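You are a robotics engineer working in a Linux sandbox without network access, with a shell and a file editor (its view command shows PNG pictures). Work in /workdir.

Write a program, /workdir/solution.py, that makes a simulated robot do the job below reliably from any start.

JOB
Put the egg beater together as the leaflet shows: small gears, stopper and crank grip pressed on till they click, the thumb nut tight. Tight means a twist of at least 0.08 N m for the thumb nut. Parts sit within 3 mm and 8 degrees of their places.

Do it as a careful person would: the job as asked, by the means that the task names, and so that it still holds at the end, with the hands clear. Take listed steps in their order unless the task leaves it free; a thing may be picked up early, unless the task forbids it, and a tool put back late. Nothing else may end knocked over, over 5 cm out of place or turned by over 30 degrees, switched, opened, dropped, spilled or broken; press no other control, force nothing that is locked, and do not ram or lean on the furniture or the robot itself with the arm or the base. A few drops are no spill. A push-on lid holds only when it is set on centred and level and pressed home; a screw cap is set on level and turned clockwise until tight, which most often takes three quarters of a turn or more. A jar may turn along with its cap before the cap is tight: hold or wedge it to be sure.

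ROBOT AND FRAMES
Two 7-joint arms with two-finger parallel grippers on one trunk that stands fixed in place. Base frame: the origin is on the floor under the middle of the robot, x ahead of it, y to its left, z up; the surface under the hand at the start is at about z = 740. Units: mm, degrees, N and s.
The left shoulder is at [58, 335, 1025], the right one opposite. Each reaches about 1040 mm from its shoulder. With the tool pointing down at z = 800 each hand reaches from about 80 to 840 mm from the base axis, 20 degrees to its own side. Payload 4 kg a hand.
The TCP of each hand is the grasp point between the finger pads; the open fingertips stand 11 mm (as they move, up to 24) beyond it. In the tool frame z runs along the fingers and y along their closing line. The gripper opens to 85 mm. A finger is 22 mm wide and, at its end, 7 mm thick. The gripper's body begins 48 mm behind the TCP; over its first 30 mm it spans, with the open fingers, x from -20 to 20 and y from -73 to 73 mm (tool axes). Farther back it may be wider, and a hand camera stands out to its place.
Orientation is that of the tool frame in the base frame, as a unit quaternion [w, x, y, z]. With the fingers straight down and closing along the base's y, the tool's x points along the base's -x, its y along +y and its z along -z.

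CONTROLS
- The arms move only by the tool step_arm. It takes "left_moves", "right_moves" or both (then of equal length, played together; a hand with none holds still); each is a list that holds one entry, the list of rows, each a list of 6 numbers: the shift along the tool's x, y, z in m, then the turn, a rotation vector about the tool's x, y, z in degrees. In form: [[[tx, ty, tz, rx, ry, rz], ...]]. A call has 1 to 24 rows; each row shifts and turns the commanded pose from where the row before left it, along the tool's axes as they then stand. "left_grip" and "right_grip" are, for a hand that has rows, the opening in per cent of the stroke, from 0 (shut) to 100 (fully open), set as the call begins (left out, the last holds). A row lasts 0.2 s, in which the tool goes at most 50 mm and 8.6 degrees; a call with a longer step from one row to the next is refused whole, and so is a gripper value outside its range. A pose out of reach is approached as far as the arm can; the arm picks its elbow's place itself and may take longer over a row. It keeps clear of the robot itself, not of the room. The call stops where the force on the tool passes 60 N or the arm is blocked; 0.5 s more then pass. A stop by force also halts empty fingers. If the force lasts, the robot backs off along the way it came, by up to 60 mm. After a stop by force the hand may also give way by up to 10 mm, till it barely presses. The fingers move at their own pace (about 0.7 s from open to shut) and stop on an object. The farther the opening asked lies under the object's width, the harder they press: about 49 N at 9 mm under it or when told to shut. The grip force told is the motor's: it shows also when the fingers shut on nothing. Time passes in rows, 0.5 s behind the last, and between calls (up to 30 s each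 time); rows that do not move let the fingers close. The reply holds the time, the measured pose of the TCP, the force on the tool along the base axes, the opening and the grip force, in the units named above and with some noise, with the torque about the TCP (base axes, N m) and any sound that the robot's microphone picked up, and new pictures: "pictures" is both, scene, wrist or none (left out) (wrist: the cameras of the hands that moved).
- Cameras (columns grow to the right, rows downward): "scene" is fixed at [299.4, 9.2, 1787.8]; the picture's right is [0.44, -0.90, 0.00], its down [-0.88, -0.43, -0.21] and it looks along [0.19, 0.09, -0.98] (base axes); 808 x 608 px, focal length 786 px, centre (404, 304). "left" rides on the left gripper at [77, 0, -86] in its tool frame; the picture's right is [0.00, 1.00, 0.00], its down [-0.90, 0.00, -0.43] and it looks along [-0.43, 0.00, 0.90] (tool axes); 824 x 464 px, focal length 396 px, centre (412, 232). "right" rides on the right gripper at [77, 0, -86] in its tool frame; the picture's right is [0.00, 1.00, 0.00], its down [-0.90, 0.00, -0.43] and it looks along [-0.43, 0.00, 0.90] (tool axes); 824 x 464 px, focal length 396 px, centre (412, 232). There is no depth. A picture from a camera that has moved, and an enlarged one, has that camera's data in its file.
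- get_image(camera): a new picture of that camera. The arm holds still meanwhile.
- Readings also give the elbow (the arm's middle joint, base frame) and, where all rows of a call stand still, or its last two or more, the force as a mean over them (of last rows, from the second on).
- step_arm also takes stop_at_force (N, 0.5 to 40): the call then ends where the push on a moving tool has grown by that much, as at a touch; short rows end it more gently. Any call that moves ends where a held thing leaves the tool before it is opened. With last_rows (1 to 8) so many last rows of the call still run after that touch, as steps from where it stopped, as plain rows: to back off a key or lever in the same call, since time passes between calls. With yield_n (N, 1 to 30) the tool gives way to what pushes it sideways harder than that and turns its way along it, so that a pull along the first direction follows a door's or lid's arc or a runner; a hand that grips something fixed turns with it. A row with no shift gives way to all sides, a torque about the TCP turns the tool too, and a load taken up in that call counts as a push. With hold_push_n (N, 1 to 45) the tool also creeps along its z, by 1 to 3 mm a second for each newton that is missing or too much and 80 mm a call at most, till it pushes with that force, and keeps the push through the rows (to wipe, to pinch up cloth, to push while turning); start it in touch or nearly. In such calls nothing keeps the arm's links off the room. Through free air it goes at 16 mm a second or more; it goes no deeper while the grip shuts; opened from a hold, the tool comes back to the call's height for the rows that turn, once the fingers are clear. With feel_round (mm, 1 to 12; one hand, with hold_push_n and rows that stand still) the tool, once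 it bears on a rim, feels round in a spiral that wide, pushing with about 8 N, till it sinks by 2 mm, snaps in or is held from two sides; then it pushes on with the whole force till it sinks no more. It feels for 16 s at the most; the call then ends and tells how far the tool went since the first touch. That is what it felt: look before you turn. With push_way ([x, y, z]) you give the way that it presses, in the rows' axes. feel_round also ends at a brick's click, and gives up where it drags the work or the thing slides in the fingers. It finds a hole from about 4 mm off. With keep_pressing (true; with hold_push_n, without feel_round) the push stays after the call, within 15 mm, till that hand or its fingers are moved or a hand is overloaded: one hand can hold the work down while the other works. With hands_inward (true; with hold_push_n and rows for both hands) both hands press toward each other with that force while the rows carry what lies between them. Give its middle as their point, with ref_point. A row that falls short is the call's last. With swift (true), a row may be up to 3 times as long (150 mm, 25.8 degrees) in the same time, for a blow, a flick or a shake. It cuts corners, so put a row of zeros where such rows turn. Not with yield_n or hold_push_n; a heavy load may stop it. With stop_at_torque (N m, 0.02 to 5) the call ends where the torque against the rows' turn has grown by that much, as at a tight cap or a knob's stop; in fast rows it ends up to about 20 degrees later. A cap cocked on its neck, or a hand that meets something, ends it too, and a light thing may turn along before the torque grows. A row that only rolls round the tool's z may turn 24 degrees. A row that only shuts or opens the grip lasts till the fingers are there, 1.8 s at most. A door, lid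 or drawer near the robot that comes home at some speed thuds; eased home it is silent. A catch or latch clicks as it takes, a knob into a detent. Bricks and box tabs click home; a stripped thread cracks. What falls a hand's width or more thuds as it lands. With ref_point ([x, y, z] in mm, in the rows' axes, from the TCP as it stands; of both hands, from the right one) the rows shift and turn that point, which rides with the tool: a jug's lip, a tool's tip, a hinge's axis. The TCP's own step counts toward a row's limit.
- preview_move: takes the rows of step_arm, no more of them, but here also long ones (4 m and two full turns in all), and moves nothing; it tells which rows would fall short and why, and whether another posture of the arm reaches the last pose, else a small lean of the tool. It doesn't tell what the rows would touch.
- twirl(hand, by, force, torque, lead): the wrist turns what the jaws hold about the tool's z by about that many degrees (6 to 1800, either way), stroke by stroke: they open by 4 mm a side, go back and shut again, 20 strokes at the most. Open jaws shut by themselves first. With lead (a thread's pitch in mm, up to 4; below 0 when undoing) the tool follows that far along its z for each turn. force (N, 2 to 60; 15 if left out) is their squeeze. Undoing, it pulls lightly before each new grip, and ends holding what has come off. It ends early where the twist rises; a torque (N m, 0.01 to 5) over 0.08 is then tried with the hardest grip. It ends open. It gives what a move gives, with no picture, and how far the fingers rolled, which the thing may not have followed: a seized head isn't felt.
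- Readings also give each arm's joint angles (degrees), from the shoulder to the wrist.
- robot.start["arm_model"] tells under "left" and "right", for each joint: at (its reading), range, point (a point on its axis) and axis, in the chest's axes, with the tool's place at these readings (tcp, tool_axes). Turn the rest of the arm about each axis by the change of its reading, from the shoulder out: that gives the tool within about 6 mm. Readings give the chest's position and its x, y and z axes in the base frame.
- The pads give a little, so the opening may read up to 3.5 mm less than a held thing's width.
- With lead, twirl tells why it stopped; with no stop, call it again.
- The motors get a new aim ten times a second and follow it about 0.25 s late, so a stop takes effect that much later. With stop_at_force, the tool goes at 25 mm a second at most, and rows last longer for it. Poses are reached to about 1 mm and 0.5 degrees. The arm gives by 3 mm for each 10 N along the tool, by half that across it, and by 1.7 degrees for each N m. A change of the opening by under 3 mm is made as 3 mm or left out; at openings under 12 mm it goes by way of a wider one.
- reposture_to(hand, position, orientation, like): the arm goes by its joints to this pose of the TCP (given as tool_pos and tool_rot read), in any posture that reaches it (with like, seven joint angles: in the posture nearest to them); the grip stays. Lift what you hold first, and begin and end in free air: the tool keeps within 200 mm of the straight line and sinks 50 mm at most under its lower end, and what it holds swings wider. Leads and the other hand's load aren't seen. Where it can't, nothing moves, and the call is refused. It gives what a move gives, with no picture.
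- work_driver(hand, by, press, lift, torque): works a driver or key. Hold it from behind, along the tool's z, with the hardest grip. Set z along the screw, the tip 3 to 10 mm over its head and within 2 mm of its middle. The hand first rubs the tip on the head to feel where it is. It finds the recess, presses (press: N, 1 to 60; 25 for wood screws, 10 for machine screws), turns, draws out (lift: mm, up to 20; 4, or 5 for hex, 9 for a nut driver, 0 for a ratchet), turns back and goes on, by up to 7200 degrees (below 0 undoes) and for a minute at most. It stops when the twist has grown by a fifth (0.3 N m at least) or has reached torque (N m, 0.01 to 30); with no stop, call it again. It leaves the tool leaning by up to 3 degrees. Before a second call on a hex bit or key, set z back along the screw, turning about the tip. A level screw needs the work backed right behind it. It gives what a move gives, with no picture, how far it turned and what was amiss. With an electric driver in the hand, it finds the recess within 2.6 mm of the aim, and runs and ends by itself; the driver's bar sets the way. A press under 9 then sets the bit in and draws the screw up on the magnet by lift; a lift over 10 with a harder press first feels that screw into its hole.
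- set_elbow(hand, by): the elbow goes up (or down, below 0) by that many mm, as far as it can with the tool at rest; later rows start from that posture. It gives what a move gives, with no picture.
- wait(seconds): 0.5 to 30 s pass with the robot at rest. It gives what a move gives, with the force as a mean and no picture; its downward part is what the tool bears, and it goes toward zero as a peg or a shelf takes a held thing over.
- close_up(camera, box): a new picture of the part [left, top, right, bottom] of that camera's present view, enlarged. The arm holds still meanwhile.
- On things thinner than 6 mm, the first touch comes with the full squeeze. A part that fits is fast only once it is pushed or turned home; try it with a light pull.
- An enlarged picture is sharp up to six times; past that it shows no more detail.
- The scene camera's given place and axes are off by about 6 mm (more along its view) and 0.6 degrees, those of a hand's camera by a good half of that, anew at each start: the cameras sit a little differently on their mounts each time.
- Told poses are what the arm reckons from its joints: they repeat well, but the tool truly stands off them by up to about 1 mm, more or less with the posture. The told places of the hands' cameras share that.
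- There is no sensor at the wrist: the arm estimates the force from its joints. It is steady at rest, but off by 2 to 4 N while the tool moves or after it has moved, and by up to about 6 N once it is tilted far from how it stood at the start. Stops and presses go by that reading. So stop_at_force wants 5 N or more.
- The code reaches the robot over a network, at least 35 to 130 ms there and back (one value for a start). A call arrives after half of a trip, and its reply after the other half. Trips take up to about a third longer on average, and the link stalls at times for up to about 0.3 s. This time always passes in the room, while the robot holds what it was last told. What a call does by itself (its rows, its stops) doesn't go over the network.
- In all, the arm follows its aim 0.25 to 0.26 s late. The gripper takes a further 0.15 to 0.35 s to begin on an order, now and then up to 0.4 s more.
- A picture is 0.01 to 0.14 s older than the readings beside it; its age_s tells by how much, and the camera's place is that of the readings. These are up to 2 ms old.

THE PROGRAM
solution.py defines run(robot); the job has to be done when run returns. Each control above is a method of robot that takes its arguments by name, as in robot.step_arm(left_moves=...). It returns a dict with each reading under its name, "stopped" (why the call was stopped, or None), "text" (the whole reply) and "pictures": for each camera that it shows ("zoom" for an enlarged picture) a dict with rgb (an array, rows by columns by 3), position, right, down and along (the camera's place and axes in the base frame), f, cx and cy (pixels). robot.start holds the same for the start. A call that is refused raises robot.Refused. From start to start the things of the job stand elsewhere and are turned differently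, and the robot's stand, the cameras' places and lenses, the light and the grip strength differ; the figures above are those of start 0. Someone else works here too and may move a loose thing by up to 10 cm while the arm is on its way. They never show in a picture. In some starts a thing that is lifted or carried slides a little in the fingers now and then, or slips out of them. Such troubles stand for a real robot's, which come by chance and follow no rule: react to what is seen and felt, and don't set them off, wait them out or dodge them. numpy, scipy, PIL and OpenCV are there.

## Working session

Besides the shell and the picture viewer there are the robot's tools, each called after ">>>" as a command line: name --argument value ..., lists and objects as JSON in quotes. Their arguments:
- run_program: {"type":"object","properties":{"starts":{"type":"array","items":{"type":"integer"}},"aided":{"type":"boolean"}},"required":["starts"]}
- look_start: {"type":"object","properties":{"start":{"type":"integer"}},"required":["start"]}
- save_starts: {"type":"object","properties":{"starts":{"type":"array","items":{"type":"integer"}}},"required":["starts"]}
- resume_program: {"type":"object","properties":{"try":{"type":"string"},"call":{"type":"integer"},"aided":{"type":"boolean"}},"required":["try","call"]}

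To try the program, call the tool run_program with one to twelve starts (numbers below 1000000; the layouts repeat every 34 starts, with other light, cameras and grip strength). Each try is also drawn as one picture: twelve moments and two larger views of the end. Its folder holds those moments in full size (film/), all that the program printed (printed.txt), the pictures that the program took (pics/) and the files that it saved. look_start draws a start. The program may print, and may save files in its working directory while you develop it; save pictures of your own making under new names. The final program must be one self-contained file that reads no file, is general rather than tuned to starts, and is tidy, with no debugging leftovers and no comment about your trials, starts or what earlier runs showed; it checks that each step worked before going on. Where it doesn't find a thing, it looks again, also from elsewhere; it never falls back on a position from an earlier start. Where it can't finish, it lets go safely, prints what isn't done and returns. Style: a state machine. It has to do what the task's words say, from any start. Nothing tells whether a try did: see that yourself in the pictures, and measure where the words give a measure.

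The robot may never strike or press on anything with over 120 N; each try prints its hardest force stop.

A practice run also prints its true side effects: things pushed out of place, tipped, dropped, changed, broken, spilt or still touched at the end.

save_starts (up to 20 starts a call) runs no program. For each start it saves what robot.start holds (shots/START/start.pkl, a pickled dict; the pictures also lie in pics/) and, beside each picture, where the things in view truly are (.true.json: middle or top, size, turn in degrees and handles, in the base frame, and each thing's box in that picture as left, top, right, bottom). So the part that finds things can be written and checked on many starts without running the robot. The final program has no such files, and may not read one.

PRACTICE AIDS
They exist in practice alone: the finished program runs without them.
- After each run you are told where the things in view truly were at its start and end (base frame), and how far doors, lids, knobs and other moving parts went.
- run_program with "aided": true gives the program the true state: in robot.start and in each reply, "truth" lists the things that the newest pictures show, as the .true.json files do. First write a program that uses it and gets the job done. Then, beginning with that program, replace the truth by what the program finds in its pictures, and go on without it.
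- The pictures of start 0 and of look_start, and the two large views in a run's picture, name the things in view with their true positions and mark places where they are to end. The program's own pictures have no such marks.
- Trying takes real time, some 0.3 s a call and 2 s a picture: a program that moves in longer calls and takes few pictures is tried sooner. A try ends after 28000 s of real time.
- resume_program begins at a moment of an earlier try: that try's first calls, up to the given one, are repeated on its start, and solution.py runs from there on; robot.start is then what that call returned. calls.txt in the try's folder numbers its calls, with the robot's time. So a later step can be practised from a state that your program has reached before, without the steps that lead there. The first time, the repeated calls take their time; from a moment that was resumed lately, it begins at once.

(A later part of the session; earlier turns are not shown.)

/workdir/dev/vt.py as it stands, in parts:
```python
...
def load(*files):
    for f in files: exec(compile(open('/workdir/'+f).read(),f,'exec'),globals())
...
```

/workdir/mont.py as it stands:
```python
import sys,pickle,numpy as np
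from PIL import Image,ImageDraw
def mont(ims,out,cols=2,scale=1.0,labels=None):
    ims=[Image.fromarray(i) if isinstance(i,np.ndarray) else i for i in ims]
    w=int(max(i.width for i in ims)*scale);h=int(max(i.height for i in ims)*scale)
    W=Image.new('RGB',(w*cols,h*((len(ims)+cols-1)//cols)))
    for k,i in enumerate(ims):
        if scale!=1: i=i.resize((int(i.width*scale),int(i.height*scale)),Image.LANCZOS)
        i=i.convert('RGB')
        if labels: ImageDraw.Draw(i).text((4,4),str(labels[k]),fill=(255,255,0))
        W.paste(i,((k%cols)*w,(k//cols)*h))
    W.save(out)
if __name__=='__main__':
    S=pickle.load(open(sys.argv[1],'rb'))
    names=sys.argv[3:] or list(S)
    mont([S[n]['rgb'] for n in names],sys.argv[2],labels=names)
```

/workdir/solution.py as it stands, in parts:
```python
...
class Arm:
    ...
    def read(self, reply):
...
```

>>> run_program --starts '[401,402,403,404,405,406,407,408,409,410]'

```text
start 401: the program ran to its end; ended at 1468 s after 911 calls; force stops 0; side effects: none; picture: runs/060_start401/film.png
truly, at the start (base frame, mm): beater tub middle [626.0, -63.0, 788.0], turned 87.0 degrees; gear deck middle [661.0, 256.0, 774.0], turned 20.0 degrees; whisk head middle [624.0, -282.0, 767.0], turned -107.0 degrees; whisk head middle [777.0, -93.0, 765.0], turned -145.0 degrees; crank wheel middle [476.0, 269.0, 764.0], turned -172.0 degrees; steel collar middle [418.0, -16.0, 743.0], turned 154.0 degrees; small gear middle [463.0, 74.0, 754.0], turned -86.0 degrees; small gear middle [760.0, 10.0, 754.0], turned -140.0 degrees; thumb nut middle [588.0, 126.0, 756.0], turned 91.0 degrees; crank grip middle [408.0, -208.0, 750.0], turned -158.0 degrees; filler stopper middle [496.0, -199.0,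 757.0], turned 83.0 degrees; whisk stand middle [710.0, -277.0, 782.0], turned -90.0 degrees; egg beater board middle [610.0, -43.0, 744.0], turned -90.0 degrees; red napkin middle [656.0, -522.0, 756.0], its own corners [[617.0, -550.0, 741.0], [561.0, -484.0, 741.0], [637.0, -426.0, 750.0], [766.0, -611.0, 741.0]], 27% lying open
truly, at the end (base frame, mm): beater tub middle [627.0, -61.0, 788.0], turned 87.0 degrees; gear deck middle [627.0, -61.0, 848.0], turned -93.0 degrees; whisk head middle [630.0, -17.0, 810.0], turned -38.0 degrees; whisk head middle [624.0, -106.0, 810.0], turned 97.0 degrees; crank wheel middle [625.0, -79.0, 854.0], turned -94.0 degrees; steel collar middle [626.0, -61.0, 860.0], turned -99.0 degrees; small gear middle [630.0, -17.0, 843.0], turned -48.0 degrees; small gear middle [624.0, -106.0, 843.0], turned -106.0 degrees; thumb nut middle [627.0, -61.0, 873.0], turned 45.0 degrees; crank grip middle [622.0, -119.0, 874.0], turned -44.0 degrees; filler stopper middle [583.0, -127.0, 837.0], turned 90.0 degrees; egg bread half middle [480.0, -715.0, 748.0], turned -86.0 degrees; red napkin middle [656.0, -522.0, 756.0], its own corners [[617.0, -550.0, 741.0], [561.0, -484.0, 741.0], [637.0, -426.0, 750.0], [766.0, -611.0, 741.0]], 27% lying open; egg bread half middle [568.0, -715.0, 748.0], turned -93.0 degrees; egg carrier middle [675.0, 625.0, 770.0], turned -90.0 degrees
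The egg beater is put together.

start 402: the program ran to its end; ended at 1431 s after 921 calls; force stops 0; side effects: none; picture: runs/060_start402/film.png
truly, at the start (base frame, mm): beater tub middle [692.0, -30.0, 788.0], turned -87.0 degrees; gear deck middle [658.0, 152.0, 774.0], turned -6.0 degrees; whisk head middle [554.0, -245.0, 767.0], turned 148.0 degrees; whisk head middle [496.0, -377.0, 767.0], turned 117.0 degrees; crank wheel middle [417.0, 134.0, 764.0], turned -92.0 degrees; steel collar middle [484.0, -232.0, 751.0], turned -119.0 degrees; small gear middle [404.0, -185.0, 754.0], turned 164.0 degrees; small gear middle [690.0, -480.0, 752.0], turned -123.0 degrees; thumb nut middle [562.0, -64.0, 756.0], turned 120.0 degrees; crank grip middle [609.0, -234.0, 758.0], turned -11.0 degrees; filler stopper middle [744.0, -200.0, 750.0], turned -85.0 degrees; whisk stand middle [666.0, -343.0, 782.0], turned -89.0 degrees; egg beater board middle [560.0, -110.0, 744.0], turned -89.0 degrees; red napkin middle [606.0, -622.0, 756.0], its own corners [[567.0, -650.0, 741.0], [511.0, -585.0, 741.0], [587.0, -526.0, 750.0], [716.0, -712.0, 741.0]], 27% lying open
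truly, at the end (base frame, mm): beater tub middle [692.0, -29.0, 788.0], turned -87.0 degrees; gear deck middle [692.0, -28.0, 848.0], turned -88.0 degrees; whisk head middle [693.0, -71.0, 810.0], turned 147.0 degrees; whisk head middle [690.0, 15.0, 810.0], turned 134.0 degrees; crank wheel middle [692.0, -46.0, 854.0], turned -89.0 degrees; small gear middle [693.0, -71.0, 843.0], turned 19.0 degrees; small gear middle [690.0, 15.0, 843.0], turned 46.0 degrees; thumb nut middle [692.0, -28.0, 873.0], turned 137.0 degrees; crank grip middle [693.0, -86.0, 874.0], turned 157.0 degrees; filler stopper middle [655.0, -99.0, 837.0], turned 161.0 degrees; red napkin middle [606.0, -622.0, 756.0], its own corners [[567.0, -650.0, 741.0], [511.0, -585.0, 741.0], [587.0, -526.0, 750.0], [716.0, -712.0, 741.0]], 27% lying open; egg carrier middle [625.0, 525.0, 770.0], turned -90.0 degrees; egg bread half middle [430.0, -815.0, 748.0], turned -86.0 degrees; whisk stand middle [666.0, -342.0, 782.0], turned -89.0 degrees
Setback at 'stopper pressed in': the stopper is not where it was.
The egg beater is put together.

start 403: the program ran to its end; ended at 1430 s after 881 calls; force stops 0; side effects: none; picture: runs/060_start403/film.png
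truly, at the start (base frame, mm): beater tub middle [523.0, 54.0, 788.0], turned -91.0 degrees; gear deck middle [587.0, 272.0, 774.0], turned 9.0 degrees; whisk head middle [366.0, -50.0, 767.0], turned -10.0 degrees; whisk head middle [397.0, -232.0, 767.0], turned -71.0 degrees; crank wheel middle [315.0, 313.0, 761.0], turned 101.0 degrees; steel collar middle [341.0, -112.0, 751.0], turned 9.0 degrees; small gear middle [661.0, -167.0, 753.0], turned -54.0 degrees; small gear middle [315.0, 15.0, 751.0], turned -18.0 degrees; thumb nut middle [693.0, 3.0, 748.0], turned -180.0 degrees; crank grip middle [360.0, 94.0, 758.0], turned -179.0 degrees; filler stopper middle [608.0, 95.0, 757.0], turned 98.0 degrees; egg beater board middle [493.0, 55.0, 744.0], turned -91.0 degrees; whisk stand middle [587.0, -182.0, 782.0], turned -91.0 degrees; egg beater leaflet middle [833.0, 122.0, 873.0], turned -86.0 degrees
truly, at the end (base frame, mm): beater tub middle [525.0, 53.0, 788.0], turned -93.0 degrees; gear deck middle [525.0, 54.0, 848.0], turned -93.0 degrees; whisk head middle [522.0, 9.0, 810.0], turned 121.0 degrees; whisk head middle [526.0, 98.0, 810.0], turned 26.0 degrees; crank wheel middle [524.0, 36.0, 854.0], turned -93.0 degrees; steel collar middle [525.0, 54.0, 860.0], turned 70.0 degrees; small gear middle [526.0, 98.0, 843.0], turned 14.0 degrees; small gear middle [522.0, 9.0, 843.0], turned 68.0 degrees; thumb nut middle [525.0, 54.0, 873.0], turned -68.0 degrees; crank grip middle [522.0, -4.0, 874.0], turned -169.0 degrees; filler stopper middle [482.0, -13.0, 837.0], turned -82.0 degrees; egg bread half middle [380.0, -665.0, 748.0], turned -86.0 degrees; red napkin middle [556.0, -472.0, 756.0], its own corners [[517.0, -500.0, 741.0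], [461.0, -435.0, 741.0], [537.0, -376.0, 750.0], [666.0, -562.0, 741.0]], 27% lying open; egg bread half middle [468.0, -665.0, 748.0], turned -93.0 degrees; egg carrier middle [575.0, 675.0, 770.0], turned -90.0 degrees
The egg beater is put together.

start 404: the program ran to its end; ended at 1329 s after 872 calls; force stops 0; side effects: none; picture: runs/060_start404/film.png
truly, at the start (base frame, mm): beater tub middle [478.0, 21.0, 788.0], turned 65.0 degrees; gear deck middle [666.0, 251.0, 774.0], turned 96.0 degrees; whisk head middle [412.0, -240.0, 767.0], turned -109.0 degrees; whisk head middle [616.0, -373.0, 786.0], turned -126.0 degrees; crank wheel middle [505.0, 286.0, 764.0], turned -30.0 degrees; steel collar middle [729.0, 97.0, 751.0], turned -61.0 degrees; small gear middle [695.0, -99.0, 754.0], turned 37.0 degrees; small gear middle [518.0, -298.0, 754.0], turned 24.0 degrees; thumb nut middle [448.0, -323.0, 756.0], turned -6.0 degrees; crank grip middle [702.0, 33.0, 758.0], turned 11.0 degrees; filler stopper middle [429.0, -162.0, 757.0], turned -122.0 degrees; whisk stand middle [645.0, -269.0, 782.0], turned -93.0 degrees; egg beater board middle [557.0, -30.0, 744.0], turned -93.0 degrees; red napkin middle [606.0, -572.0, 756.0], its own corners [[567.0, -600.0, 741.0], [511.0, -535.0, 741.0], [587.0, -476.0, 750.0], [716.0, -662.0, 741.0]], 27% lying open
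truly, at the end (base frame, mm): beater tub middle [484.0, 17.0, 788.0], turned 60.0 degrees; gear deck middle [484.0, 17.0, 848.0], turned 59.0 degrees; whisk head middle [505.0, 54.0, 810.0], turned 66.0 degrees; whisk head middle [461.0, -22.0, 810.0], turned -67.0 degrees; crank wheel middle [492.0, 32.0, 854.0], turned 61.0 degrees; steel collar middle [484.0, 16.0, 860.0], turned 13.0 degrees; small gear middle [505.0, 54.0, 843.0], turned 45.0 degrees; small gear middle [461.0, -22.0, 843.0], turned 79.0 degrees; thumb nut middle [484.0, 17.0, 873.0], turned 50.0 degrees; crank grip middle [512.0, 67.0, 874.0], turned -130.0 degrees; filler stopper middle [553.0, 56.0, 837.0], turned 41.0 degrees; red napkin middle [606.0, -572.0, 756.0], its own corners [[567.0, -600.0, 741.0], [511.0, -535.0, 741.0], [587.0, -476.0, 750.0], [716.0, -662.0, 741.0]], 27% lying open; egg carrier middle [625.0, 575.0, 770.0], turned -90.0 degrees; egg bread half middle [430.0, -765.0, 748.0], turned -86.0 degrees; egg bread half middle [518.0, -765.0, 748.0], turned -93.0 degrees
The egg beater is put together.

start 405: the program ran to its end; ended at 1489 s after 899 calls; force stops 0; side effects: none; picture: runs/060_start405/film.png
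truly, at the start (base frame, mm): beater tub middle [429.0, 54.0, 788.0], turned -91.0 degrees; gear deck middle [508.0, 281.0, 774.0], turned 99.0 degrees; whisk head middle [526.0, -78.0, 786.0], turned -3.0 degrees; whisk head middle [560.0, -200.0, 765.0], turned -139.0 degrees; crank wheel middle [332.0, 218.0, 764.0], turned 166.0 degrees; steel collar middle [245.0, 51.0, 751.0], turned 161.0 degrees; small gear middle [520.0, 18.0, 754.0], turned -152.0 degrees; small gear middle [261.0, -7.0, 754.0], turned 64.0 degrees; thumb nut middle [366.0, -220.0, 756.0], turned 65.0 degrees; crank grip middle [598.0, -28.0, 750.0], turned -38.0 degrees; filler stopper middle [315.0, -39.0, 757.0], turned 179.0 degrees; whisk stand middle [495.0, -182.0, 782.0], turned -91.0 degrees; egg beater board middle [399.0, 55.0, 744.0], turned -91.0 degrees; red napkin middle [456.0, -472.0, 756.0], its own corners [[417.0, -500.0, 741.0], [361.0, -435.0, 741.0], [437.0, -376.0, 750.0], [566.0, -562.0, 741.0]], 27% lying open; egg beater leaflet middle [744.0, 101.0, 873.0], turned -97.0 degrees
truly, at the end (base frame, mm): beater tub middle [436.0, 51.0, 788.0], turned -96.0 degrees; gear deck middle [436.0, 52.0, 848.0], turned -97.0 degrees; whisk head middle [432.0, 9.0, 810.0], turned -97.0 degrees; whisk head middle [442.0, 96.0, 810.0], turned -80.0 degrees; crank wheel middle [434.0, 34.0, 854.0], turned -96.0 degrees; steel collar middle [436.0, 52.0, 860.0], turned -147.0 degrees; small gear middle [432.0, 9.0, 843.0], turned -52.0 degrees; small gear middle [442.0, 96.0, 843.0], turned -21.0 degrees; thumb nut middle [436.0, 52.0, 873.0], turned -31.0 degrees; crank grip middle [430.0, -5.0, 874.0], turned -167.0 degrees; filler stopper middle [388.0, -12.0,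 837.0], turned -175.0 degrees; red napkin middle [456.0, -472.0, 756.0], its own corners [[417.0, -500.0, 741.0], [361.0, -435.0, 741.0], [437.0, -376.0, 750.0], [566.0, -562.0, 741.0]], 27% lying open; egg bread half middle [368.0, -665.0, 748.0], turned -93.0 degrees; egg bread half middle [456.0, -665.0, 748.0], turned -88.0 degrees; egg bread half middle [280.0, -665.0, 748.0], turned -86.0 degrees; egg bread half middle [544.0, -665.0, 748.0], turned -92.0 degrees
The egg beater is put together.

start 406: the program ran to its end; ended at 1372 s after 888 calls; force stops 0; side effects: none; picture: runs/060_start406/film.png
truly, at the start (base frame, mm): beater tub middle [593.0, -41.0, 788.0], turned -175.0 degrees; gear deck middle [678.0, 139.0, 774.0], turned -95.0 degrees; whisk head middle [751.0, -146.0, 764.0], turned 78.0 degrees; whisk head middle [561.0, -235.0, 767.0], turned 139.0 degrees; crank wheel middle [523.0, 128.0, 764.0], turned -87.0 degrees; steel collar middle [607.0, -203.0, 751.0], turned 66.0 degrees; small gear middle [381.0, -208.0, 753.0], turned -104.0 degrees; small gear middle [731.0, -311.0, 753.0], turned 164.0 degrees; thumb nut middle [368.0, -24.0, 748.0], turned -114.0 degrees; crank grip middle [458.0, 47.0, 758.0], turned 146.0 degrees; filler stopper middle [449.0, -206.0, 757.0], turned -149.0 degrees; whisk stand middle [657.0, -338.0, 782.0], turned -89.0 degrees; egg beater board middle [554.0, -105.0, 744.0], turned -89.0 degrees
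truly, at the end (base frame, mm): beater tub middle [600.0, -37.0, 788.0], turned 180.0 degrees; gear deck middle [601.0, -37.0, 848.0], turned 179.0 degrees; whisk head middle [645.0, -37.0, 810.0], turned 132.0 degrees; whisk head middle [557.0, -36.0, 810.0], turned 118.0 degrees; crank wheel middle [583.0, -37.0, 854.0], turned 179.0 degrees; steel collar middle [601.0, -37.0, 860.0], turned 73.0 degrees; small gear middle [557.0, -36.0, 843.0], turned 45.0 degrees; small gear middle [645.0, -37.0, 843.0], turned 163.0 degrees; thumb nut middle [601.0, -37.0, 873.0], turned 64.0 degrees; crank grip middle [544.0, -36.0, 874.0], turned 74.0 degrees; filler stopper middle [532.0, 4.0, 837.0], turned 136.0 degrees; egg carrier middle [625.0, 475.0, 770.0], turned -90.0 degrees; red napkin middle [606.0, -672.0, 756.0], its own corners [[567.0, -700.0, 741.0], [511.0, -634.0, 741.0], [587.0, -576.0, 750.0], [716.0, -762.0, 741.0]], 27% lying open; egg carrier middle [625.0, 665.0, 770.0], turned -90.0 degrees; whisk stand middle [658.0, -338.0, 782.0], turned -89.0 degrees
The egg beater is put together.

start 407: the program ran to its end; ended at 1529 s after 986 calls; force stops 0; side effects: none; picture: runs/060_start407/film.png
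truly, at the start (base frame, mm): beater tub middle [599.0, -82.0, 788.0], turned -91.0 degrees; gear deck middle [656.0, 203.0, 774.0], turned -68.0 degrees; whisk head middle [740.0, -105.0, 763.0], turned 63.0 degrees; whisk head middle [481.0, -296.0, 767.0], turned -167.0 degrees; crank wheel middle [467.0, 238.0, 764.0], turned -117.0 degrees; steel collar middle [687.0, -118.0, 751.0], turned -52.0 degrees; small gear middle [742.0, -363.0, 752.0], turned 60.0 degrees; small gear middle [406.0, -62.0, 754.0], turned -80.0 degrees; thumb nut middle [509.0, -113.0, 756.0], turned -73.0 degrees; crank grip middle [481.0, -184.0, 758.0], turned 154.0 degrees; filler stopper middle [588.0, -319.0, 757.0], turned 107.0 degrees; whisk stand middle [667.0, -318.0, 782.0], turned -91.0 degrees; egg beater board middle [569.0, -82.0, 744.0], turned -91.0 degrees
truly, at the end (base frame, mm): beater tub middle [601.0, -77.0, 788.0], turned -96.0 degrees; gear deck middle [600.0, -76.0, 848.0], turned -97.0 degrees; whisk head middle [596.0, -120.0, 810.0], turned 31.0 degrees; whisk head middle [605.0, -32.0, 810.0], turned 57.0 degrees; crank wheel middle [598.0, -95.0, 854.0], turned -96.0 degrees; steel collar middle [600.0, -77.0, 861.0], turned 115.0 degrees; small gear middle [605.0, -32.0, 843.0], turned 5.0 degrees; small gear middle [596.0, -120.0, 843.0], turned -172.0 degrees; thumb nut middle [600.0, -76.0, 873.0], turned -111.0 degrees; crank grip middle [594.0, -135.0, 874.0], turned 114.0 degrees; filler stopper middle [553.0, -140.0, 837.0], turned 94.0 degrees; egg carrier middle [625.0, 525.0, 770.0], turned -90.0 degrees; red napkin middle [606.0, -622.0, 756.0], its own corners [[567.0, -650.0, 741.0], [511.0, -584.0, 741.0], [587.0, -526.0, 750.0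], [716.0, -712.0, 741.0]], 27% lying open; egg bread half middle [430.0, -815.0, 748.0], turned -86.0 degrees
The egg beater is put together.

start 408: the program ran to its end; ended at 1411 s after 881 calls; force stops 0; side effects: none; picture: runs/060_start408/film.png
truly, at the start (base frame, mm): beater tub middle [529.0, -38.0, 788.0], turned -92.0 degrees; gear deck middle [594.0, 241.0, 774.0], turned -143.0 degrees; whisk head middle [624.0, 5.0, 767.0], turned -88.0 degrees; whisk head middle [449.0, -182.0, 767.0], turned 39.0 degrees; crank wheel middle [379.0, 58.0, 764.0], turned 28.0 degrees; steel collar middle [420.0, -25.0, 751.0], turned 99.0 degrees; small gear middle [658.0, -154.0, 754.0], turned -179.0 degrees; small gear middle [343.0, -57.0, 754.0], turned 85.0 degrees; thumb nut middle [361.0, 266.0, 756.0], turned 154.0 degrees; crank grip middle [323.0, 171.0, 754.0], turned 139.0 degrees; filler stopper middle [338.0, -221.0, 757.0], turned -103.0 degrees; whisk stand middle [592.0, -275.0, 782.0], turned -92.0 degrees; egg beater board middle [499.0, -37.0, 744.0], turned -92.0 degrees; red napkin middle [556.0, -572.0, 756.0], its own corners [[517.0, -600.0, 741.0], [461.0, -535.0, 741.0], [537.0, -476.0, 750.0], [666.0, -662.0, 741.0]], 27% lying open; egg carrier middle [575.0, 575.0, 770.0], turned -90.0 degrees
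truly, at the end (base frame, mm): beater tub middle [532.0, -37.0, 788.0], turned -92.0 degrees; gear deck middle [532.0, -36.0, 848.0], turned -93.0 degrees; whisk head middle [530.0, -80.0, 810.0], turned 31.0 degrees; whisk head middle [534.0, 7.0, 810.0], turned 70.0 degrees; crank wheel middle [531.0, -54.0, 854.0], turned -92.0 degrees; steel collar middle [532.0, -36.0, 860.0], turned 178.0 degrees; small gear middle [530.0, -80.0, 843.0], turned 104.0 degrees; small gear middle [534.0, 7.0, 843.0], turned 13.0 degrees; thumb nut middle [532.0, -36.0, 873.0], turned -116.0 degrees; crank grip middle [530.0, -94.0, 874.0], turned 77.0 degrees; filler stopper middle [489.0, -103.0, 837.0], turned 10.0 degrees; red napkin middle [556.0, -572.0, 756.0], its own corners [[517.0, -600.0, 741.0], [461.0, -535.0, 741.0], [537.0, -476.0, 750.0], [666.0, -662.0, 741.0]], 27% lying open; egg carrier middle [575.0, 575.0, 770.0], turned -90.0 degrees; egg bread half middle [380.0, -765.0, 748.0], turned -86.0 degrees; egg bread half middle [468.0, -765.0, 748.0], turned -93.0 degrees; whisk stand middle [592.0, -275.0, 782.0], turned -92.0 degrees
The egg beater is put together.

start 409: the program ran to its end; ended at 1424 s after 892 calls; force stops 0; side effects: none; picture: runs/060_start409/film.png
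truly, at the start (base frame, mm): beater tub middle [503.0, -15.0, 788.0], turned -85.0 degrees; gear deck middle [547.0, 215.0, 774.0], turned -83.0 degrees; whisk head middle [486.0, -212.0, 767.0], turned 56.0 degrees; whisk head middle [519.0, -351.0, 767.0], turned -58.0 degrees; crank wheel middle [406.0, 201.0, 764.0], turned 110.0 degrees; steel collar middle [359.0, -267.0, 751.0], turned 176.0 degrees; small gear middle [693.0, -269.0, 754.0], turned 152.0 degrees; small gear middle [652.0, -95.0, 754.0], turned 171.0 degrees; thumb nut middle [659.0, -170.0, 756.0], turned 82.0 degrees; crank grip middle [599.0, -241.0, 758.0], turned -94.0 degrees; filler stopper middle [367.0, -127.0, 757.0], turned 160.0 degrees; whisk stand middle [624.0, -345.0, 782.0], turned -91.0 degrees; egg beater board middle [526.0, -109.0, 744.0], turned -91.0 degrees; egg carrier middle [575.0, 475.0, 770.0], turned -90.0 degrees; egg beater leaflet middle [854.0, -83.0, 873.0], turned -97.0 degrees
truly, at the end (base frame, mm): beater tub middle [507.0, -18.0, 788.0], turned -87.0 degrees; gear deck middle [507.0, -19.0, 848.0], turned 92.0 degrees; whisk head middle [506.0, 24.0, 810.0], turned -5.0 degrees; whisk head middle [509.0, -64.0, 810.0], turned 83.0 degrees; crank wheel middle [506.0, -1.0, 854.0], turned 93.0 degrees; steel collar middle [507.0, -20.0, 860.0], turned -104.0 degrees; small gear middle [509.0, -64.0, 843.0], turned -105.0 degrees; small gear middle [506.0, 24.0, 843.0], turned -102.0 degrees; thumb nut middle [507.0, -19.0, 873.0], turned 176.0 degrees; crank grip middle [504.0, 38.0, 874.0], turned 167.0 degrees; filler stopper middle [544.0, 52.0, 837.0], turned -3.0 degrees; egg carrier middle [575.0, 475.0, 770.0], turned -90.0 degrees;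 red napkin middle [556.0, -672.0, 756.0], its own corners [[517.0, -700.0, 741.0], [461.0, -635.0, 741.0], [537.0, -576.0, 750.0], [666.0, -762.0, 741.0]], 27% lying open; egg carrier middle [575.0, 665.0, 770.0], turned -90.0 degrees; whisk stand middle [624.0, -345.0, 782.0], turned -91.0 degrees
Setback at 'second whisk in its hole': the whisk is not where it was.
The egg beater is put together.

start 410: the program ran to its end; ended at 1362 s after 868 calls; force stops 0; side effects: none; picture: runs/060_start410/film.png
truly, at the start (base frame, mm): beater tub middle [656.0, 30.0, 788.0], turned 174.0 degrees; gear deck middle [636.0, 276.0, 774.0], turned 33.0 degrees; whisk head middle [594.0, -60.0, 767.0], turned -151.0 degrees; whisk head middle [472.0, -251.0, 767.0], turned -179.0 degrees; crank wheel middle [402.0, 353.0, 764.0], turned -48.0 degrees; steel collar middle [598.0, 414.0, 751.0], turned 67.0 degrees; small gear middle [401.0, -42.0, 754.0], turned -139.0 degrees; small gear middle [696.0, -275.0, 754.0], turned 86.0 degrees; thumb nut middle [500.0, -79.0, 756.0], turned -106.0 degrees; crank grip middle [570.0, -280.0, 758.0], turned -129.0 degrees; filler stopper middle [532.0, 60.0, 757.0], turned -130.0 degrees; whisk stand middle [670.0, -154.0, 782.0], turned -87.0 degrees; red napkin middle [606.0, -472.0, 756.0], its own corners [[567.0, -500.0, 741.0], [511.0, -435.0, 741.0], [587.0, -376.0, 750.0], [716.0, -562.0, 741.0]], 27% lying open; egg beater board middle [558.0, 76.0, 744.0], turned -87.0 degrees
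truly, at the end (base frame, mm): beater tub middle [658.0, 23.0, 788.0], turned 167.0 degrees; gear deck middle [659.0, 23.0, 848.0], turned 167.0 degrees; whisk head middle [617.0, 33.0, 810.0], turned 128.0 degrees; whisk head middle [702.0, 14.0, 810.0], turned 34.0 degrees; crank wheel middle [642.0, 27.0, 854.0], turned 168.0 degrees; steel collar middle [660.0, 23.0, 860.0], turned 81.0 degrees; small gear middle [617.0, 33.0, 843.0], turned 33.0 degrees; small gear middle [702.0, 14.0, 843.0], turned -178.0 degrees; thumb nut middle [659.0, 23.0, 873.0], turned -62.0 degrees; crank grip middle [603.0, 36.0, 874.0], turned -141.0 degrees; filler stopper middle [601.0, 78.0, 837.0], turned 126.0 degrees; egg bread half middle [430.0, -665.0, 748.0], turned -86.0 degrees; egg bread half middle [518.0, -665.0, 748.0], turned -93.0 degrees; red napkin middle [606.0, -472.0, 756.0], its own corners [[567.0, -500.0, 741.0], [511.0, -435.0, 741.0], [587.0, -376.0, 750.0], [716.0, -562.0, 741.0]], 27% lying open; egg bread half middle [606.0, -665.0, 748.0], turned -88.0 degrees; egg carrier middle [625.0, 675.0, 770.0], turned -90.0 degrees
The egg beater is put together.
```

```bash
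cd /workdir && cmp solution.py v/final_4.py && echo same; ls runs/060_start402; ls runs/060_start402/film; cat /tmp/ends.py; for s in 401 402 403 404 405 406 407 408 409 410; do echo -n "$s: "; tr '\n' '|' < runs/060_start$s/printed.txt; echo; done
```

```text
same
calls.txt
film
film.png
pics
printed.txt
solution.py
00_0s.png
01_49s.png
02_97s.png
03_144s.png
04_232s.png
05_326s.png
06_504s.png
07_693s.png
08_856s.png
09_1006s.png
10_1245s.png
11_1431s.png
import sys,glob,json,numpy as np,cv2
sys.path.insert(0,'/workdir'); from mont import mont
run=int(sys.argv[1]); ends=eval(sys.argv[2]); ims=[]; labels=[]
for s,(x,y) in ends.items():
    d=f'/workdir/runs/{run:03d}_start{s}'
    f=sorted(glob.glob(d+'/pics/*.png'),key=lambda p:int(p.split('/')[-1].split('_')[0]))[-1]
    c=json.load(open(f[:-3]+'json')); im=cv2.imread(f)[...,::-1]
    R=np.array([c['right'],c['down'],c['along']]); P=np.array(c['position'])
    def pr(p): q=R@(np.array(p)-P); return np.array([c['cx'],c['cy']])+c['f']*q[:2]/q[2]
    m=pr((x,y,850)); up=pr((x,y,870))-m; a=np.degrees(np.arctan2(up[0],-up[1]))
    M=cv2.getRotationMatrix2D(tuple(map(float,m)),a,1.5); M[:,2]+=np.array([200,130])-m
    ims.append(cv2.warpAffine(np.ascontiguousarray(im),M,(400,290),flags=cv2.INTER_CUBIC)); labels.append(s)
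mont(ims,'/workdir/v/a.png',4,1.0,labels)
401: The egg beater is put together.|
402: Setback at 'stopper pressed in': the stopper is not where it was.|The egg beater is put together.|
403: The egg beater is put together.|
404: The egg beater is put together.|
405: The egg beater is put together.|
406: The egg beater is put together.|
407: The egg beater is put together.|
408: The egg beater is put together.|
409: Setback at 'second whisk in its hole': the whisk is not where it was.|The egg beater is put together.|
410: The egg beater is put together.|
```

View /workdir/runs/060_start402/film.png

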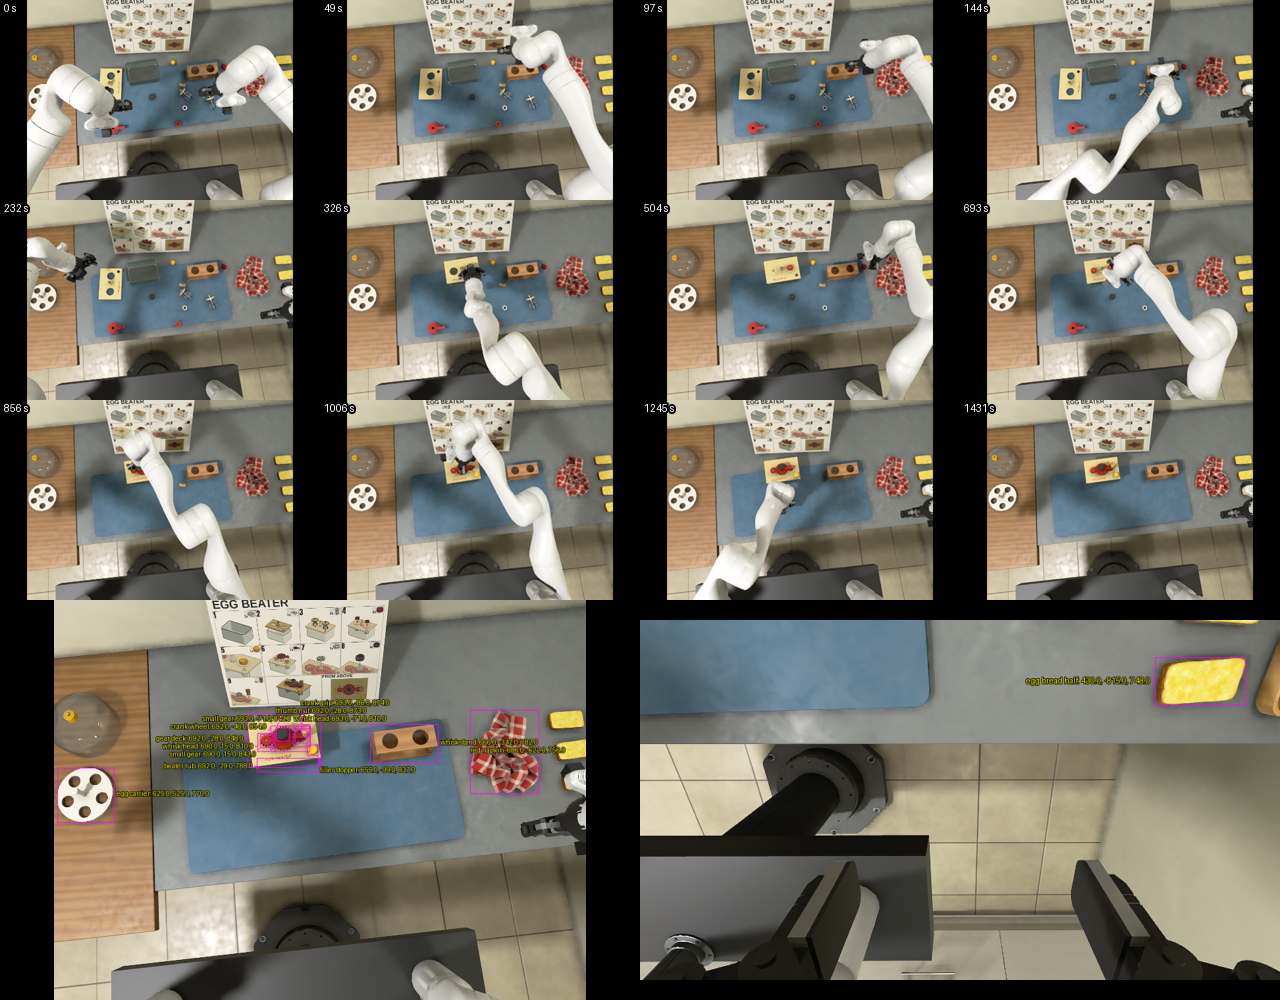

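```bash
cd /workdir && python3 /tmp/ends.py 60 "{401:(627,-61),402:(692,-28),403:(525,54),404:(484,17),405:(436,52),406:(601,-37),407:(600,-76),408:(532,-36),409:(507,-19),410:(659,23)}" && cat > /tmp/m60.py <<'EOF'
import numpy as np
# true end values as printed by the run: tub, deck, whisks, wheel, collar, gears, nut, grip, stopper (x,y,z,turn)
R={
401:dict(t0=(626,-63,87),tub=(627,-61,788,87),deck=(627,-61,848,-93),wh=[(630,-17,810),(624,-106,810)],wheel=(625,-79,854,-94),collar=(626,-61,860),g=[(630,-17,843),(624,-106,843)],nut=(627,-61,873),grip=(622,-119,874),st=(583,-127,837)),
402:dict(t0=(692,-30,-87),tub=(692,-29,788,-87),deck=(692,-28,848,-88),wh=[(693,-71,810),(690,15,810)],wheel=(692,-46,854,-89),collar=None,g=[(693,-71,843),(690,15,843)],nut=(692,-28,873),grip=(693,-86,874),st=(655,-99,837)),
403:dict(t0=(523,54,-91),tub=(525,53,788,-93),deck=(525,54,848,-93),wh=[(522,9,810),(526,98,810)],wheel=(524,36,854,-93),collar=(525,54,860),g=[(526,98,843),(522,9,843)],nut=(525,54,873),grip=(522,-4,874),st=(482,-13,837)),
404:dict(t0=(478,21,65),tub=(484,17,788,60),deck=(484,17,848,59),wh=[(505,54,810),(461,-22,810)],wheel=(492,32,854,61),collar=(484,16,860),g=[(505,54,843),(461,-22,843)],nut=(484,17,873),grip=(512,67,874),st=(553,56,837)),
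405:dict(t0=(429,54,-91),tub=(436,51,788,-96),deck=(436,52,848,-97),wh=[(432,9,810),(442,96,810)],wheel=(434,34,854,-96),collar=(436,52,860),g=[(432,9,843),(442,96,843)],nut=(436,52,873),grip=(430,-5,874),st=(388,-12,837)),
406:dict(t0=(593,-41,-175),tub=(600,-37,788,180),deck=(601,-37,848,179),wh=[(645,-37,810),(557,-36,810)],wheel=(583,-37,854,179),collar=(601,-37,860),g=[(557,-36,843),(645,-37,843)],nut=(601,-37,873),grip=(544,-36,874),st=(532,4,837)),
407:dict(t0=(599,-82,-91),tub=(601,-77,788,-96),deck=(600,-76,848,-97),wh=[(596,-120,810),(605,-32,810)],wheel=(598,-95,854,-96),collar=(600,-77,861),g=[(605,-32,843),(596,-120,843)],nut=(600,-76,873),grip=(594,-135,874),st=(553,-140,837)),
408:dict(t0=(529,-38,-92),tub=(532,-37,788,-92),deck=(532,-36,848,-93),wh=[(530,-80,810),(534,7,810)],wheel=(531,-54,854,-92),collar=(532,-36,860),g=[(530,-80,843),(534,7,843)],nut=(532,-36,873),grip=(530,-94,874),st=(489,-103,837)),
409:dict(t0=(503,-15,-85),tub=(507,-18,788,-87),deck=(507,-19,848,92),wh=[(506,24,810),(509,-64,810)],wheel=(506,-1,854,93),collar=(507,-20,860),g=[(509,-64,843),(506,24,843)],nut=(507,-19,873),grip=(504,38,874),st=(544,52,837)),
410:dict(t0=(656,30,174),tub=(658,23,788,167),deck=(659,23,848,167),wh=[(617,33,810),(702,14,810)],wheel=(642,27,854,168),collar=(660,23,860),g=[(617,33,843),(702,14,843)],nut=(659,23,873),grip=(603,36,874),st=(601,78,837)),
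}
w=lambda a,p=360:(a+p/2)%p-p/2
for s,r in R.items():
    a=np.radians(r['deck'][3]); M=np.array([[np.cos(a),np.sin(a)],[-np.sin(a),np.cos(a)]]); o=np.array(r['deck'][:2])
    L=lambda p:np.array([*(M@(np.array(p[:2])-o)),p[2]])
    e={}
    e['deck']=np.hypot(*L(r['tub'])[:2])
    e['whisk']=max(min(np.linalg.norm(L(p)-(x,0,810)) for x in(44,-44)) for p in r['wh'])
    e['gear']=max(min(np.linalg.norm(L(p)-(x,0,843)) for x in(44,-44)) for p in r['g'])
    e['wheel']=np.linalg.norm(L(r['wheel'])-(17.5,0,854))
    e['collar']=np.linalg.norm(L(r['collar'])-(0,0,860)) if r['collar'] else np.nan
    e['nut']=np.linalg.norm(L(r['nut'])-(0,0,873))
    e['grip']=np.linalg.norm(L(r['grip'])-(58,0,874))
    print(s,{k:round(float(v),1) for k,v in e.items()},'stopper',L(r['st']).round(0),'deck/tub',w(r['deck'][3]-r['tub'][3],180),'crank',w(r['wheel'][3]-r['deck'][3]),'tub moved',round(float(np.hypot(r['tub'][0]-r['t0'][0],r['tub'][1]-r['t0'][1]))),w(r['tub'][3]-r['t0'][2]))
EOF
python3 /tmp/m60.py; grep -n "^FILLER\|^WHISK_X\|^CRANK_LENGTH" solution.py; head -5 runs/060_start402/calls.txt | cut -c1-200; tail -3 runs/060_start402/calls.txt | cut -c1-200
```

```text
401 {'deck': 0.0, 'whisk': 1.3, 'gear': 1.3, 'wheel': 1.2, 'collar': 1.0, 'nut': 0.0, 'grip': 2.0} stopper [ 68. -40. 837.] deck/tub 0.0 crank -1.0 tub moved 2 0.0
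402 {'deck': 1.0, 'whisk': 1.1, 'gear': 1.1, 'wheel': 0.8, 'collar': nan, 'nut': 0.0, 'grip': 1.0} stopper [ 70. -39. 837.] deck/tub -1.0 crank -1.0 tub moved 1 0.0
403 {'deck': 1.0, 'whisk': 1.3, 'gear': 1.3, 'wheel': 0.5, 'collar': 0.0, 'nut': 0.0, 'grip': 0.1} stopper [ 69. -39. 837.] deck/tub 0.0 crank 0.0 tub moved 2 -2.0
404 {'deck': 0.0, 'whisk': 1.8, 'gear': 1.8, 'wheel': 1.0, 'collar': 1.0, 'nut': 0.0, 'grip': 1.9} stopper [ 69. -39. 837.] deck/tub -1.0 crank 2.0 tub moved 7 -5.0
405 {'deck': 1.0, 'whisk': 1.5, 'gear': 1.5, 'wheel': 0.6, 'collar': 0.0, 'nut': 0.0, 'grip': 1.2} stopper [ 69. -40. 837.] deck/tub -1.0 crank 1.0 tub moved 8 -5.0
406 {'deck': 1.0, 'whisk': 0.8, 'gear': 0.8, 'wheel': 0.6, 'collar': 0.0, 'nut': 0.0, 'grip': 1.0} stopper [ 70. -40. 837.] deck/tub -1.0 crank 0.0 tub moved 8 -5.0
407 {'deck': 1.4, 'whisk': 1.4, 'gear': 1.4, 'wheel': 1.6, 'collar': 1.4, 'nut': 0.0, 'grip': 1.8} stopper [ 69. -39. 837.] deck/tub -1.0 crank 1.0 tub moved 5 -5.0
408 {'deck': 1.0, 'whisk': 1.0, 'gear': 1.0, 'wheel': 0.5, 'collar': 0.0, 'nut': 0.0, 'grip': 1.0} stopper [ 69. -39. 837.] deck/tub -1.0 crank 1.0 tub moved 3 0.0
409 {'deck': 1.0, 'whisk': 1.1, 'gear': 1.1, 'wheel': 0.6, 'collar': 1.0, 'nut': 0.0, 'grip': 1.4} stopper [ 70. -39. 837.] deck/tub -1.0 crank 1.0 tub moved 5 -2.0
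410 {'deck': 1.0, 'whisk': 0.9, 'gear': 0.9, 'wheel': 0.1, 'collar': 1.0, 'nut': 0.0, 'grip': 0.5} stopper [ 69. -41. 837.] deck/tub 0.0 crank 1.0 tub moved 7 -7.0
697:WHISK_X = 44.0
698:FILLER = (69.0, -40.0)
699:CRANK_LENGTH = 58.0
1 0.1 s preview_move
2 5.5 s step_arm
3 6.4 s step_arm
4 6.5 s preview_move
5 11.8 s step_arm
919 1425.4 s step_arm
920 1427.1 s step_arm
921 1431.0 s reposture_to
```

View /workdir/v/a.png

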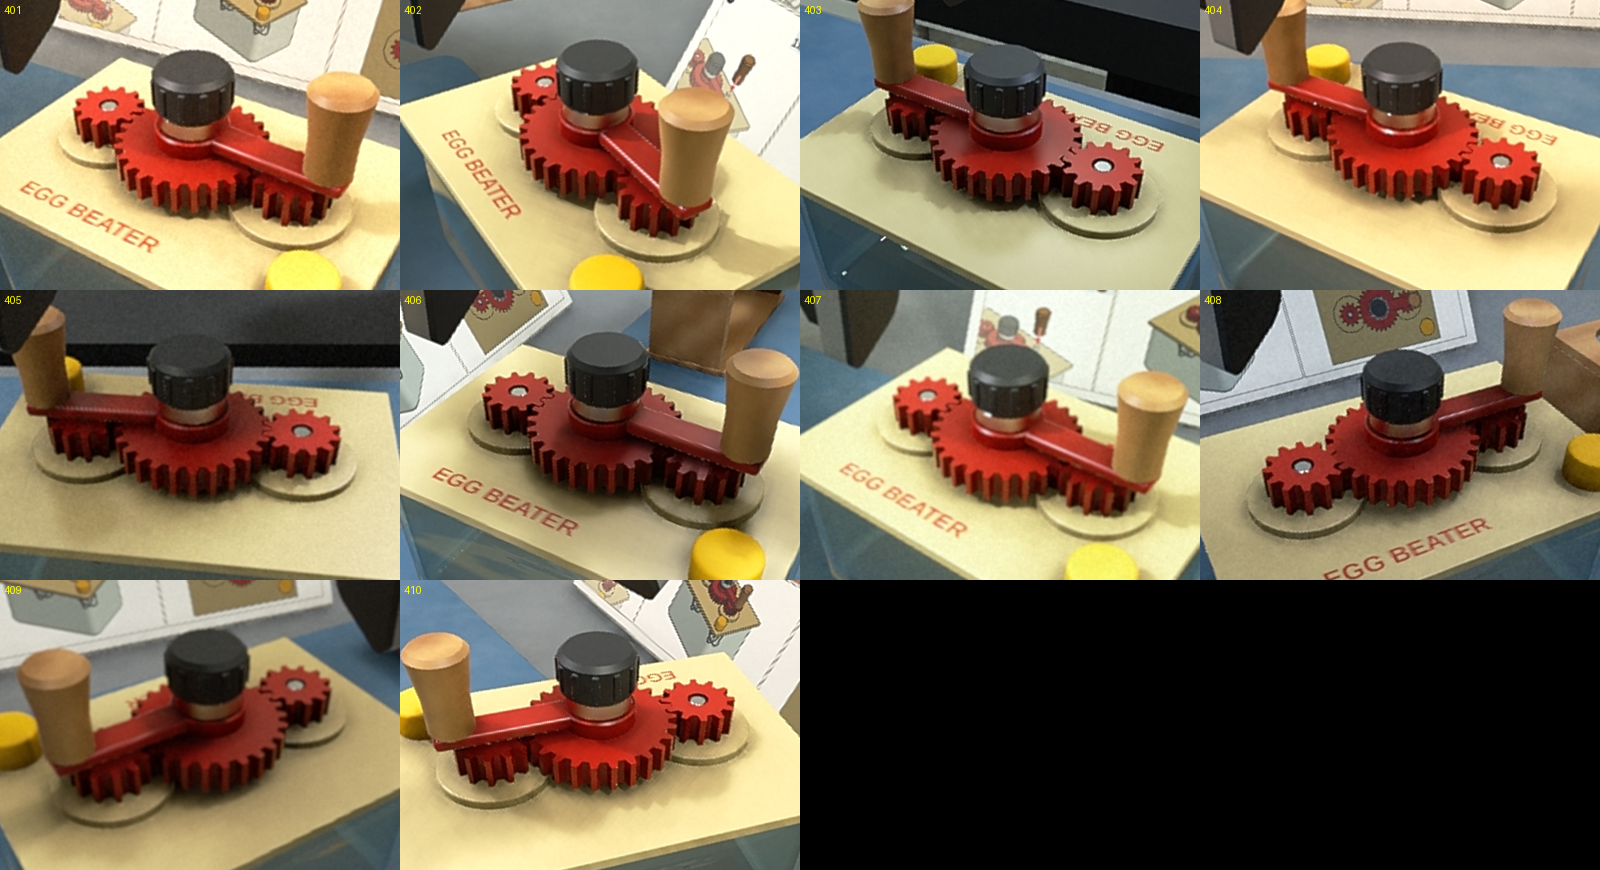

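```bash
cd /workdir && cat dev/pm.py | head -20; for s in 402 409; do echo "== $s"; ls runs/060_start$s/pics/*.png | wc -l; ls runs/060_start$s/pics/ | grep png | sed 's/.png//' | tr '\n' ' ' | cut -c1-2500; echo; done; echo; grep -nE "open\(|pickle|np\.load|imread|imwrite|truth|json|os\.|sys\.|print\(|TODO|debug|runs/|start [0-9]|trial" solution.py; grep -nE "^(import|from) " solution.py; grep -cE "^\s*#" solution.py; cmp solution.py runs/060_start410/solution.py && echo "same as run 060"
```

```text
import json,glob,sys
sys.path.insert(0,'/workdir')
from mont import mont
from PIL import Image
import numpy as np
run,a,b=sys.argv[1],int(sys.argv[2]),int(sys.argv[3])
cols=int(sys.argv[4]) if len(sys.argv)>4 else 3
sc=float(sys.argv[5]) if len(sys.argv)>5 else 0.55
num=lambda f:int(f.split('/')[-1].split('_')[0])
fs=sorted([f for f in glob.glob(f'/workdir/runs/{run}/pics/*.png') if a<=num(f)<=b], key=num)
for f in fs:
    j=json.load(open(f[:-4]+'.json')); print(f.split('/')[-1], j['position'], j['along'])
mont([np.array(Image.open(f).convert('RGB').resize((824,464))) for f in fs[:12]],'/workdir/v/a.png',cols,sc,[f.split('/')[-1] for f in fs[:12]])
== 402
171
000_left 000_right 000_scene 009_left 012_left 016_left 019_left 022_left 029_right 032_right 035_right 039_right 043_right 046_right 050_right 053_right 059_right 063_right 066_right 070_right 074_right 077_right 081_right 087_right 091_right 097_left 100_left 104_left 107_left 110_left 116_left 119_left 123_left 126_left 129_left 132_left 136_left 139_left 143_left 147_zoom 150_zoom 157_zoom 161_zoom 164_zoom 167_zoom 171_zoom 174_zoom 180_zoom 183_zoom 186_left 190_zoom 198_zoom 214_right 217_right 220_right 223_right 226_zoom 230_zoom 235_zoom 243_zoom 244_right 258_right 261_right 265_zoom 268_zoom 271_zoom 280_zoom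 281_right 300_left 303_left 308_zoom 312_zoom 315_zoom 323_zoom 324_right 337_right 340_right 343_right 355_right 358_right 361_zoom 364_zoom 368_zoom 377_zoom 378_right 395_left 398_left 401_left 416_left 419_left 424_zoom 427_zoom 431_zoom 434_zoom 439_right 442_right 447_left 451_left 454_left 459_right 462_right 465_right 468_zoom 472_zoom 476_zoom 479_zoom 482_zoom 489_zoom 490_right 502_right 506_right 509_right 520_right 523_right 528_zoom 531_zoom 538_zoom 546_zoom 547_right 562_right 565_right 568_zoom 571_zoom 574_zoom 583_zoom 584_right 596_right 599_right 602_zoom 605_zoom 608_zoom 615_zoom 616_right 629_right 632_right 635_right 667_right 701_right 735_right 769_right 813_right 816_right 819_zoom 823_zoom 826_zoom 833_zoom 839_zoom 842_zoom 849_zoom 856_zoom 865_zoom 868_zoom 873_zoom 880_zoom 881_left 893_zoom 894_left 917_right 920_right 923_right 933_right 936_right 939_right 942_right 945_right 948_right 955_right 966_right 969_right 972_right 975_right 

== 409
163
000_left 000_right 000_scene 009_left 012_left 016_left 019_left 023_left 029_right 032_right 035_right 040_right 044_right 047_right 051_right 054_right 060_right 064_right 068_right 071_right 075_right 078_right 082_right 088_right 091_right 099_left 102_left 106_left 109_left 112_left 118_left 121_left 125_left 128_left 131_left 134_left 138_left 141_left 144_left 152_zoom 155_zoom 158_zoom 161_zoom 165_zoom 168_zoom 171_zoom 175_zoom 178_zoom 181_zoom 187_zoom 190_zoom 195_left 200_zoom 210_zoom 225_right 229_right 232_right 235_right 238_zoom 242_zoom 245_zoom 256_zoom 257_right 275_left 278_left 284_zoom 287_zoom 291_zoom 296_right 299_right 307_left 310_left 313_left 318_right 321_right 324_right 328_zoom 331_zoom 334_zoom 337_zoom 340_zoom 349_zoom 350_right 364_right 367_right 370_zoom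 375_zoom 378_zoom 388_zoom 389_right 406_left 409_left 412_left 430_left 433_left 438_zoom 442_zoom 445_zoom 452_zoom 453_right 465_right 469_right 472_right 485_right 490_right 494_zoom 497_zoom 503_zoom 512_zoom 513_left 527_left 530_left 533_left 546_left 552_left 555_zoom 558_zoom 561_zoom 568_zoom 569_left 584_left 587_left 592_zoom 595_zoom 601_zoom 609_zoom 610_left 625_right 628_right 631_zoom 635_zoom 639_zoom 646_zoom 647_right 659_right 662_right 670_left 699_left 733_left 765_left 798_left 842_right 845_right 848_right 853_right 856_zoom 859_zoom 863_zoom 871_zoom 877_zoom 882_zoom 885_zoom 892_zoom 893_right 910_left 913_left 916_left 928_left 931_left 936_right 939_right 942_right 947_right 


2848:        print(f"Setback at '{step.name}': {self.trouble}.")
2897:            print(f"Not done: {'; '.join(left)}. The last trouble: {self.trouble}.")
2899:            print(f"All steps are done, but the work could not be looked over: {self.trouble}.")
2901:            print("The egg beater is put together.")
2903:            print(f"Could not make sure of: {'; '.join(dict.fromkeys(self.doubts))}.")
8:import contextlib
9:import functools
10:import itertools
11:import math
12:import re
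13:from dataclasses import dataclass, field
15:import cv2
16:import numpy as np
17:from scipy.linalg import eigh
18:from scipy.spatial.transform import Rotation
49
same as run 060
```

```bash
cd /workdir && python3 - <<'EOF'
import ast,tokenize
src=open('solution.py').read()
for t in tokenize.generate_tokens(open('solution.py').readline):
    if t.type==tokenize.COMMENT and '-----' not in t.string: print(t.start[0],t.string)
print(ast.get_docstring(ast.parse(src)))
EOF
```

```text
21 # Geometry (mm and degrees)
119 # Shapes: the edges that a camera sees of a thing, and the solid that hides them
329 # Pictures, and fitting shapes to the edges in them
690 # The kit and what stands round it
916 # The gripper (tool frame)
969 # What is known to be on the table, and how near the gripper comes to it
1078 # An arm with its gripper and its camera
1180 # Reach
1200 # Moves
1347 # Pictures
1374 # Finding things in pictures
1378 # The range of each colour's depth, and of its hue.
1546 # Choosing where to look from
1604 # Keeping the world up to date with the hands' cameras
1773 # Choosing how to take a part and set it down
2067 # The leaflet's steps
2321 # The state machine
2369 # Getting to know the table
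2405 # Getting a whisk out of the tub
2428 # Fetching a part
2522 # Handling the held part
2592 # Putting the part in its place
2824 # Ending, well or badly
Puts the egg beater together in the leaflet's order.

The hands' cameras find each part by fitting a model of its edges to their pictures. A planner picks an arm and a
grasp that suit both how the part lies and where it is to go. The state machine, Assembly, then fetches the part, sets
it down by touch, presses or tightens it, and looks at the result before it goes on to the next step.
```

```bash
cd /workdir && python3 - <<'EOF'
import json,sys,numpy as np
sys.path.insert(0,'/workdir')
from mont import mont
from PIL import Image
sel=[('402',n) for n in ('000_scene','424_zoom','427_zoom','434_zoom','442_right','468_zoom')]+[('409',n) for n in ('000_scene','284_zoom','287_zoom','291_zoom','299_right','328_zoom')]
ims=[];lab=[]
for s,n in sel:
    f=f'runs/060_start{s}/pics/{n}.png'; im=Image.open(f).convert('RGB'); j=json.load(open(f[:-3]+'json'))
    P=np.array(j['position']); R=np.array([j['right'],j['down'],j['along']])
    d=R.T@np.array([(im.width/2-j['cx'])/j['f'],(im.height/2-j['cy'])/j['f'],1]); print(s,n,'aimed at',(P+d*(755-P[2])/d[2]).round(0))
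    im.thumbnail((520,380)); c=Image.new('RGB',(520,380)); c.paste(im,(0,0)); ims.append(np.array(c)); lab.append(s+' '+n)
mont(ims,'v/a.png',3,1.0,lab)
EOF
```

```text
402 000_scene aimed at [ 528. -111.  755.]
402 424_zoom aimed at [ 738. -203.  755.]
402 427_zoom aimed at [ 740. -202.  755.]
402 434_zoom aimed at [ 738. -203.  755.]
402 442_right aimed at [735. -57. 755.]
402 468_zoom aimed at [ 749. -147.  755.]
409 000_scene aimed at [ 522. -111.  755.]
409 284_zoom aimed at [ 514. -350.  755.]
409 287_zoom aimed at [ 520. -346.  755.]
409 291_zoom aimed at [ 506. -362.  755.]
409 299_right aimed at [552.  10. 755.]
409 328_zoom aimed at [ 514. -349.  755.]
```

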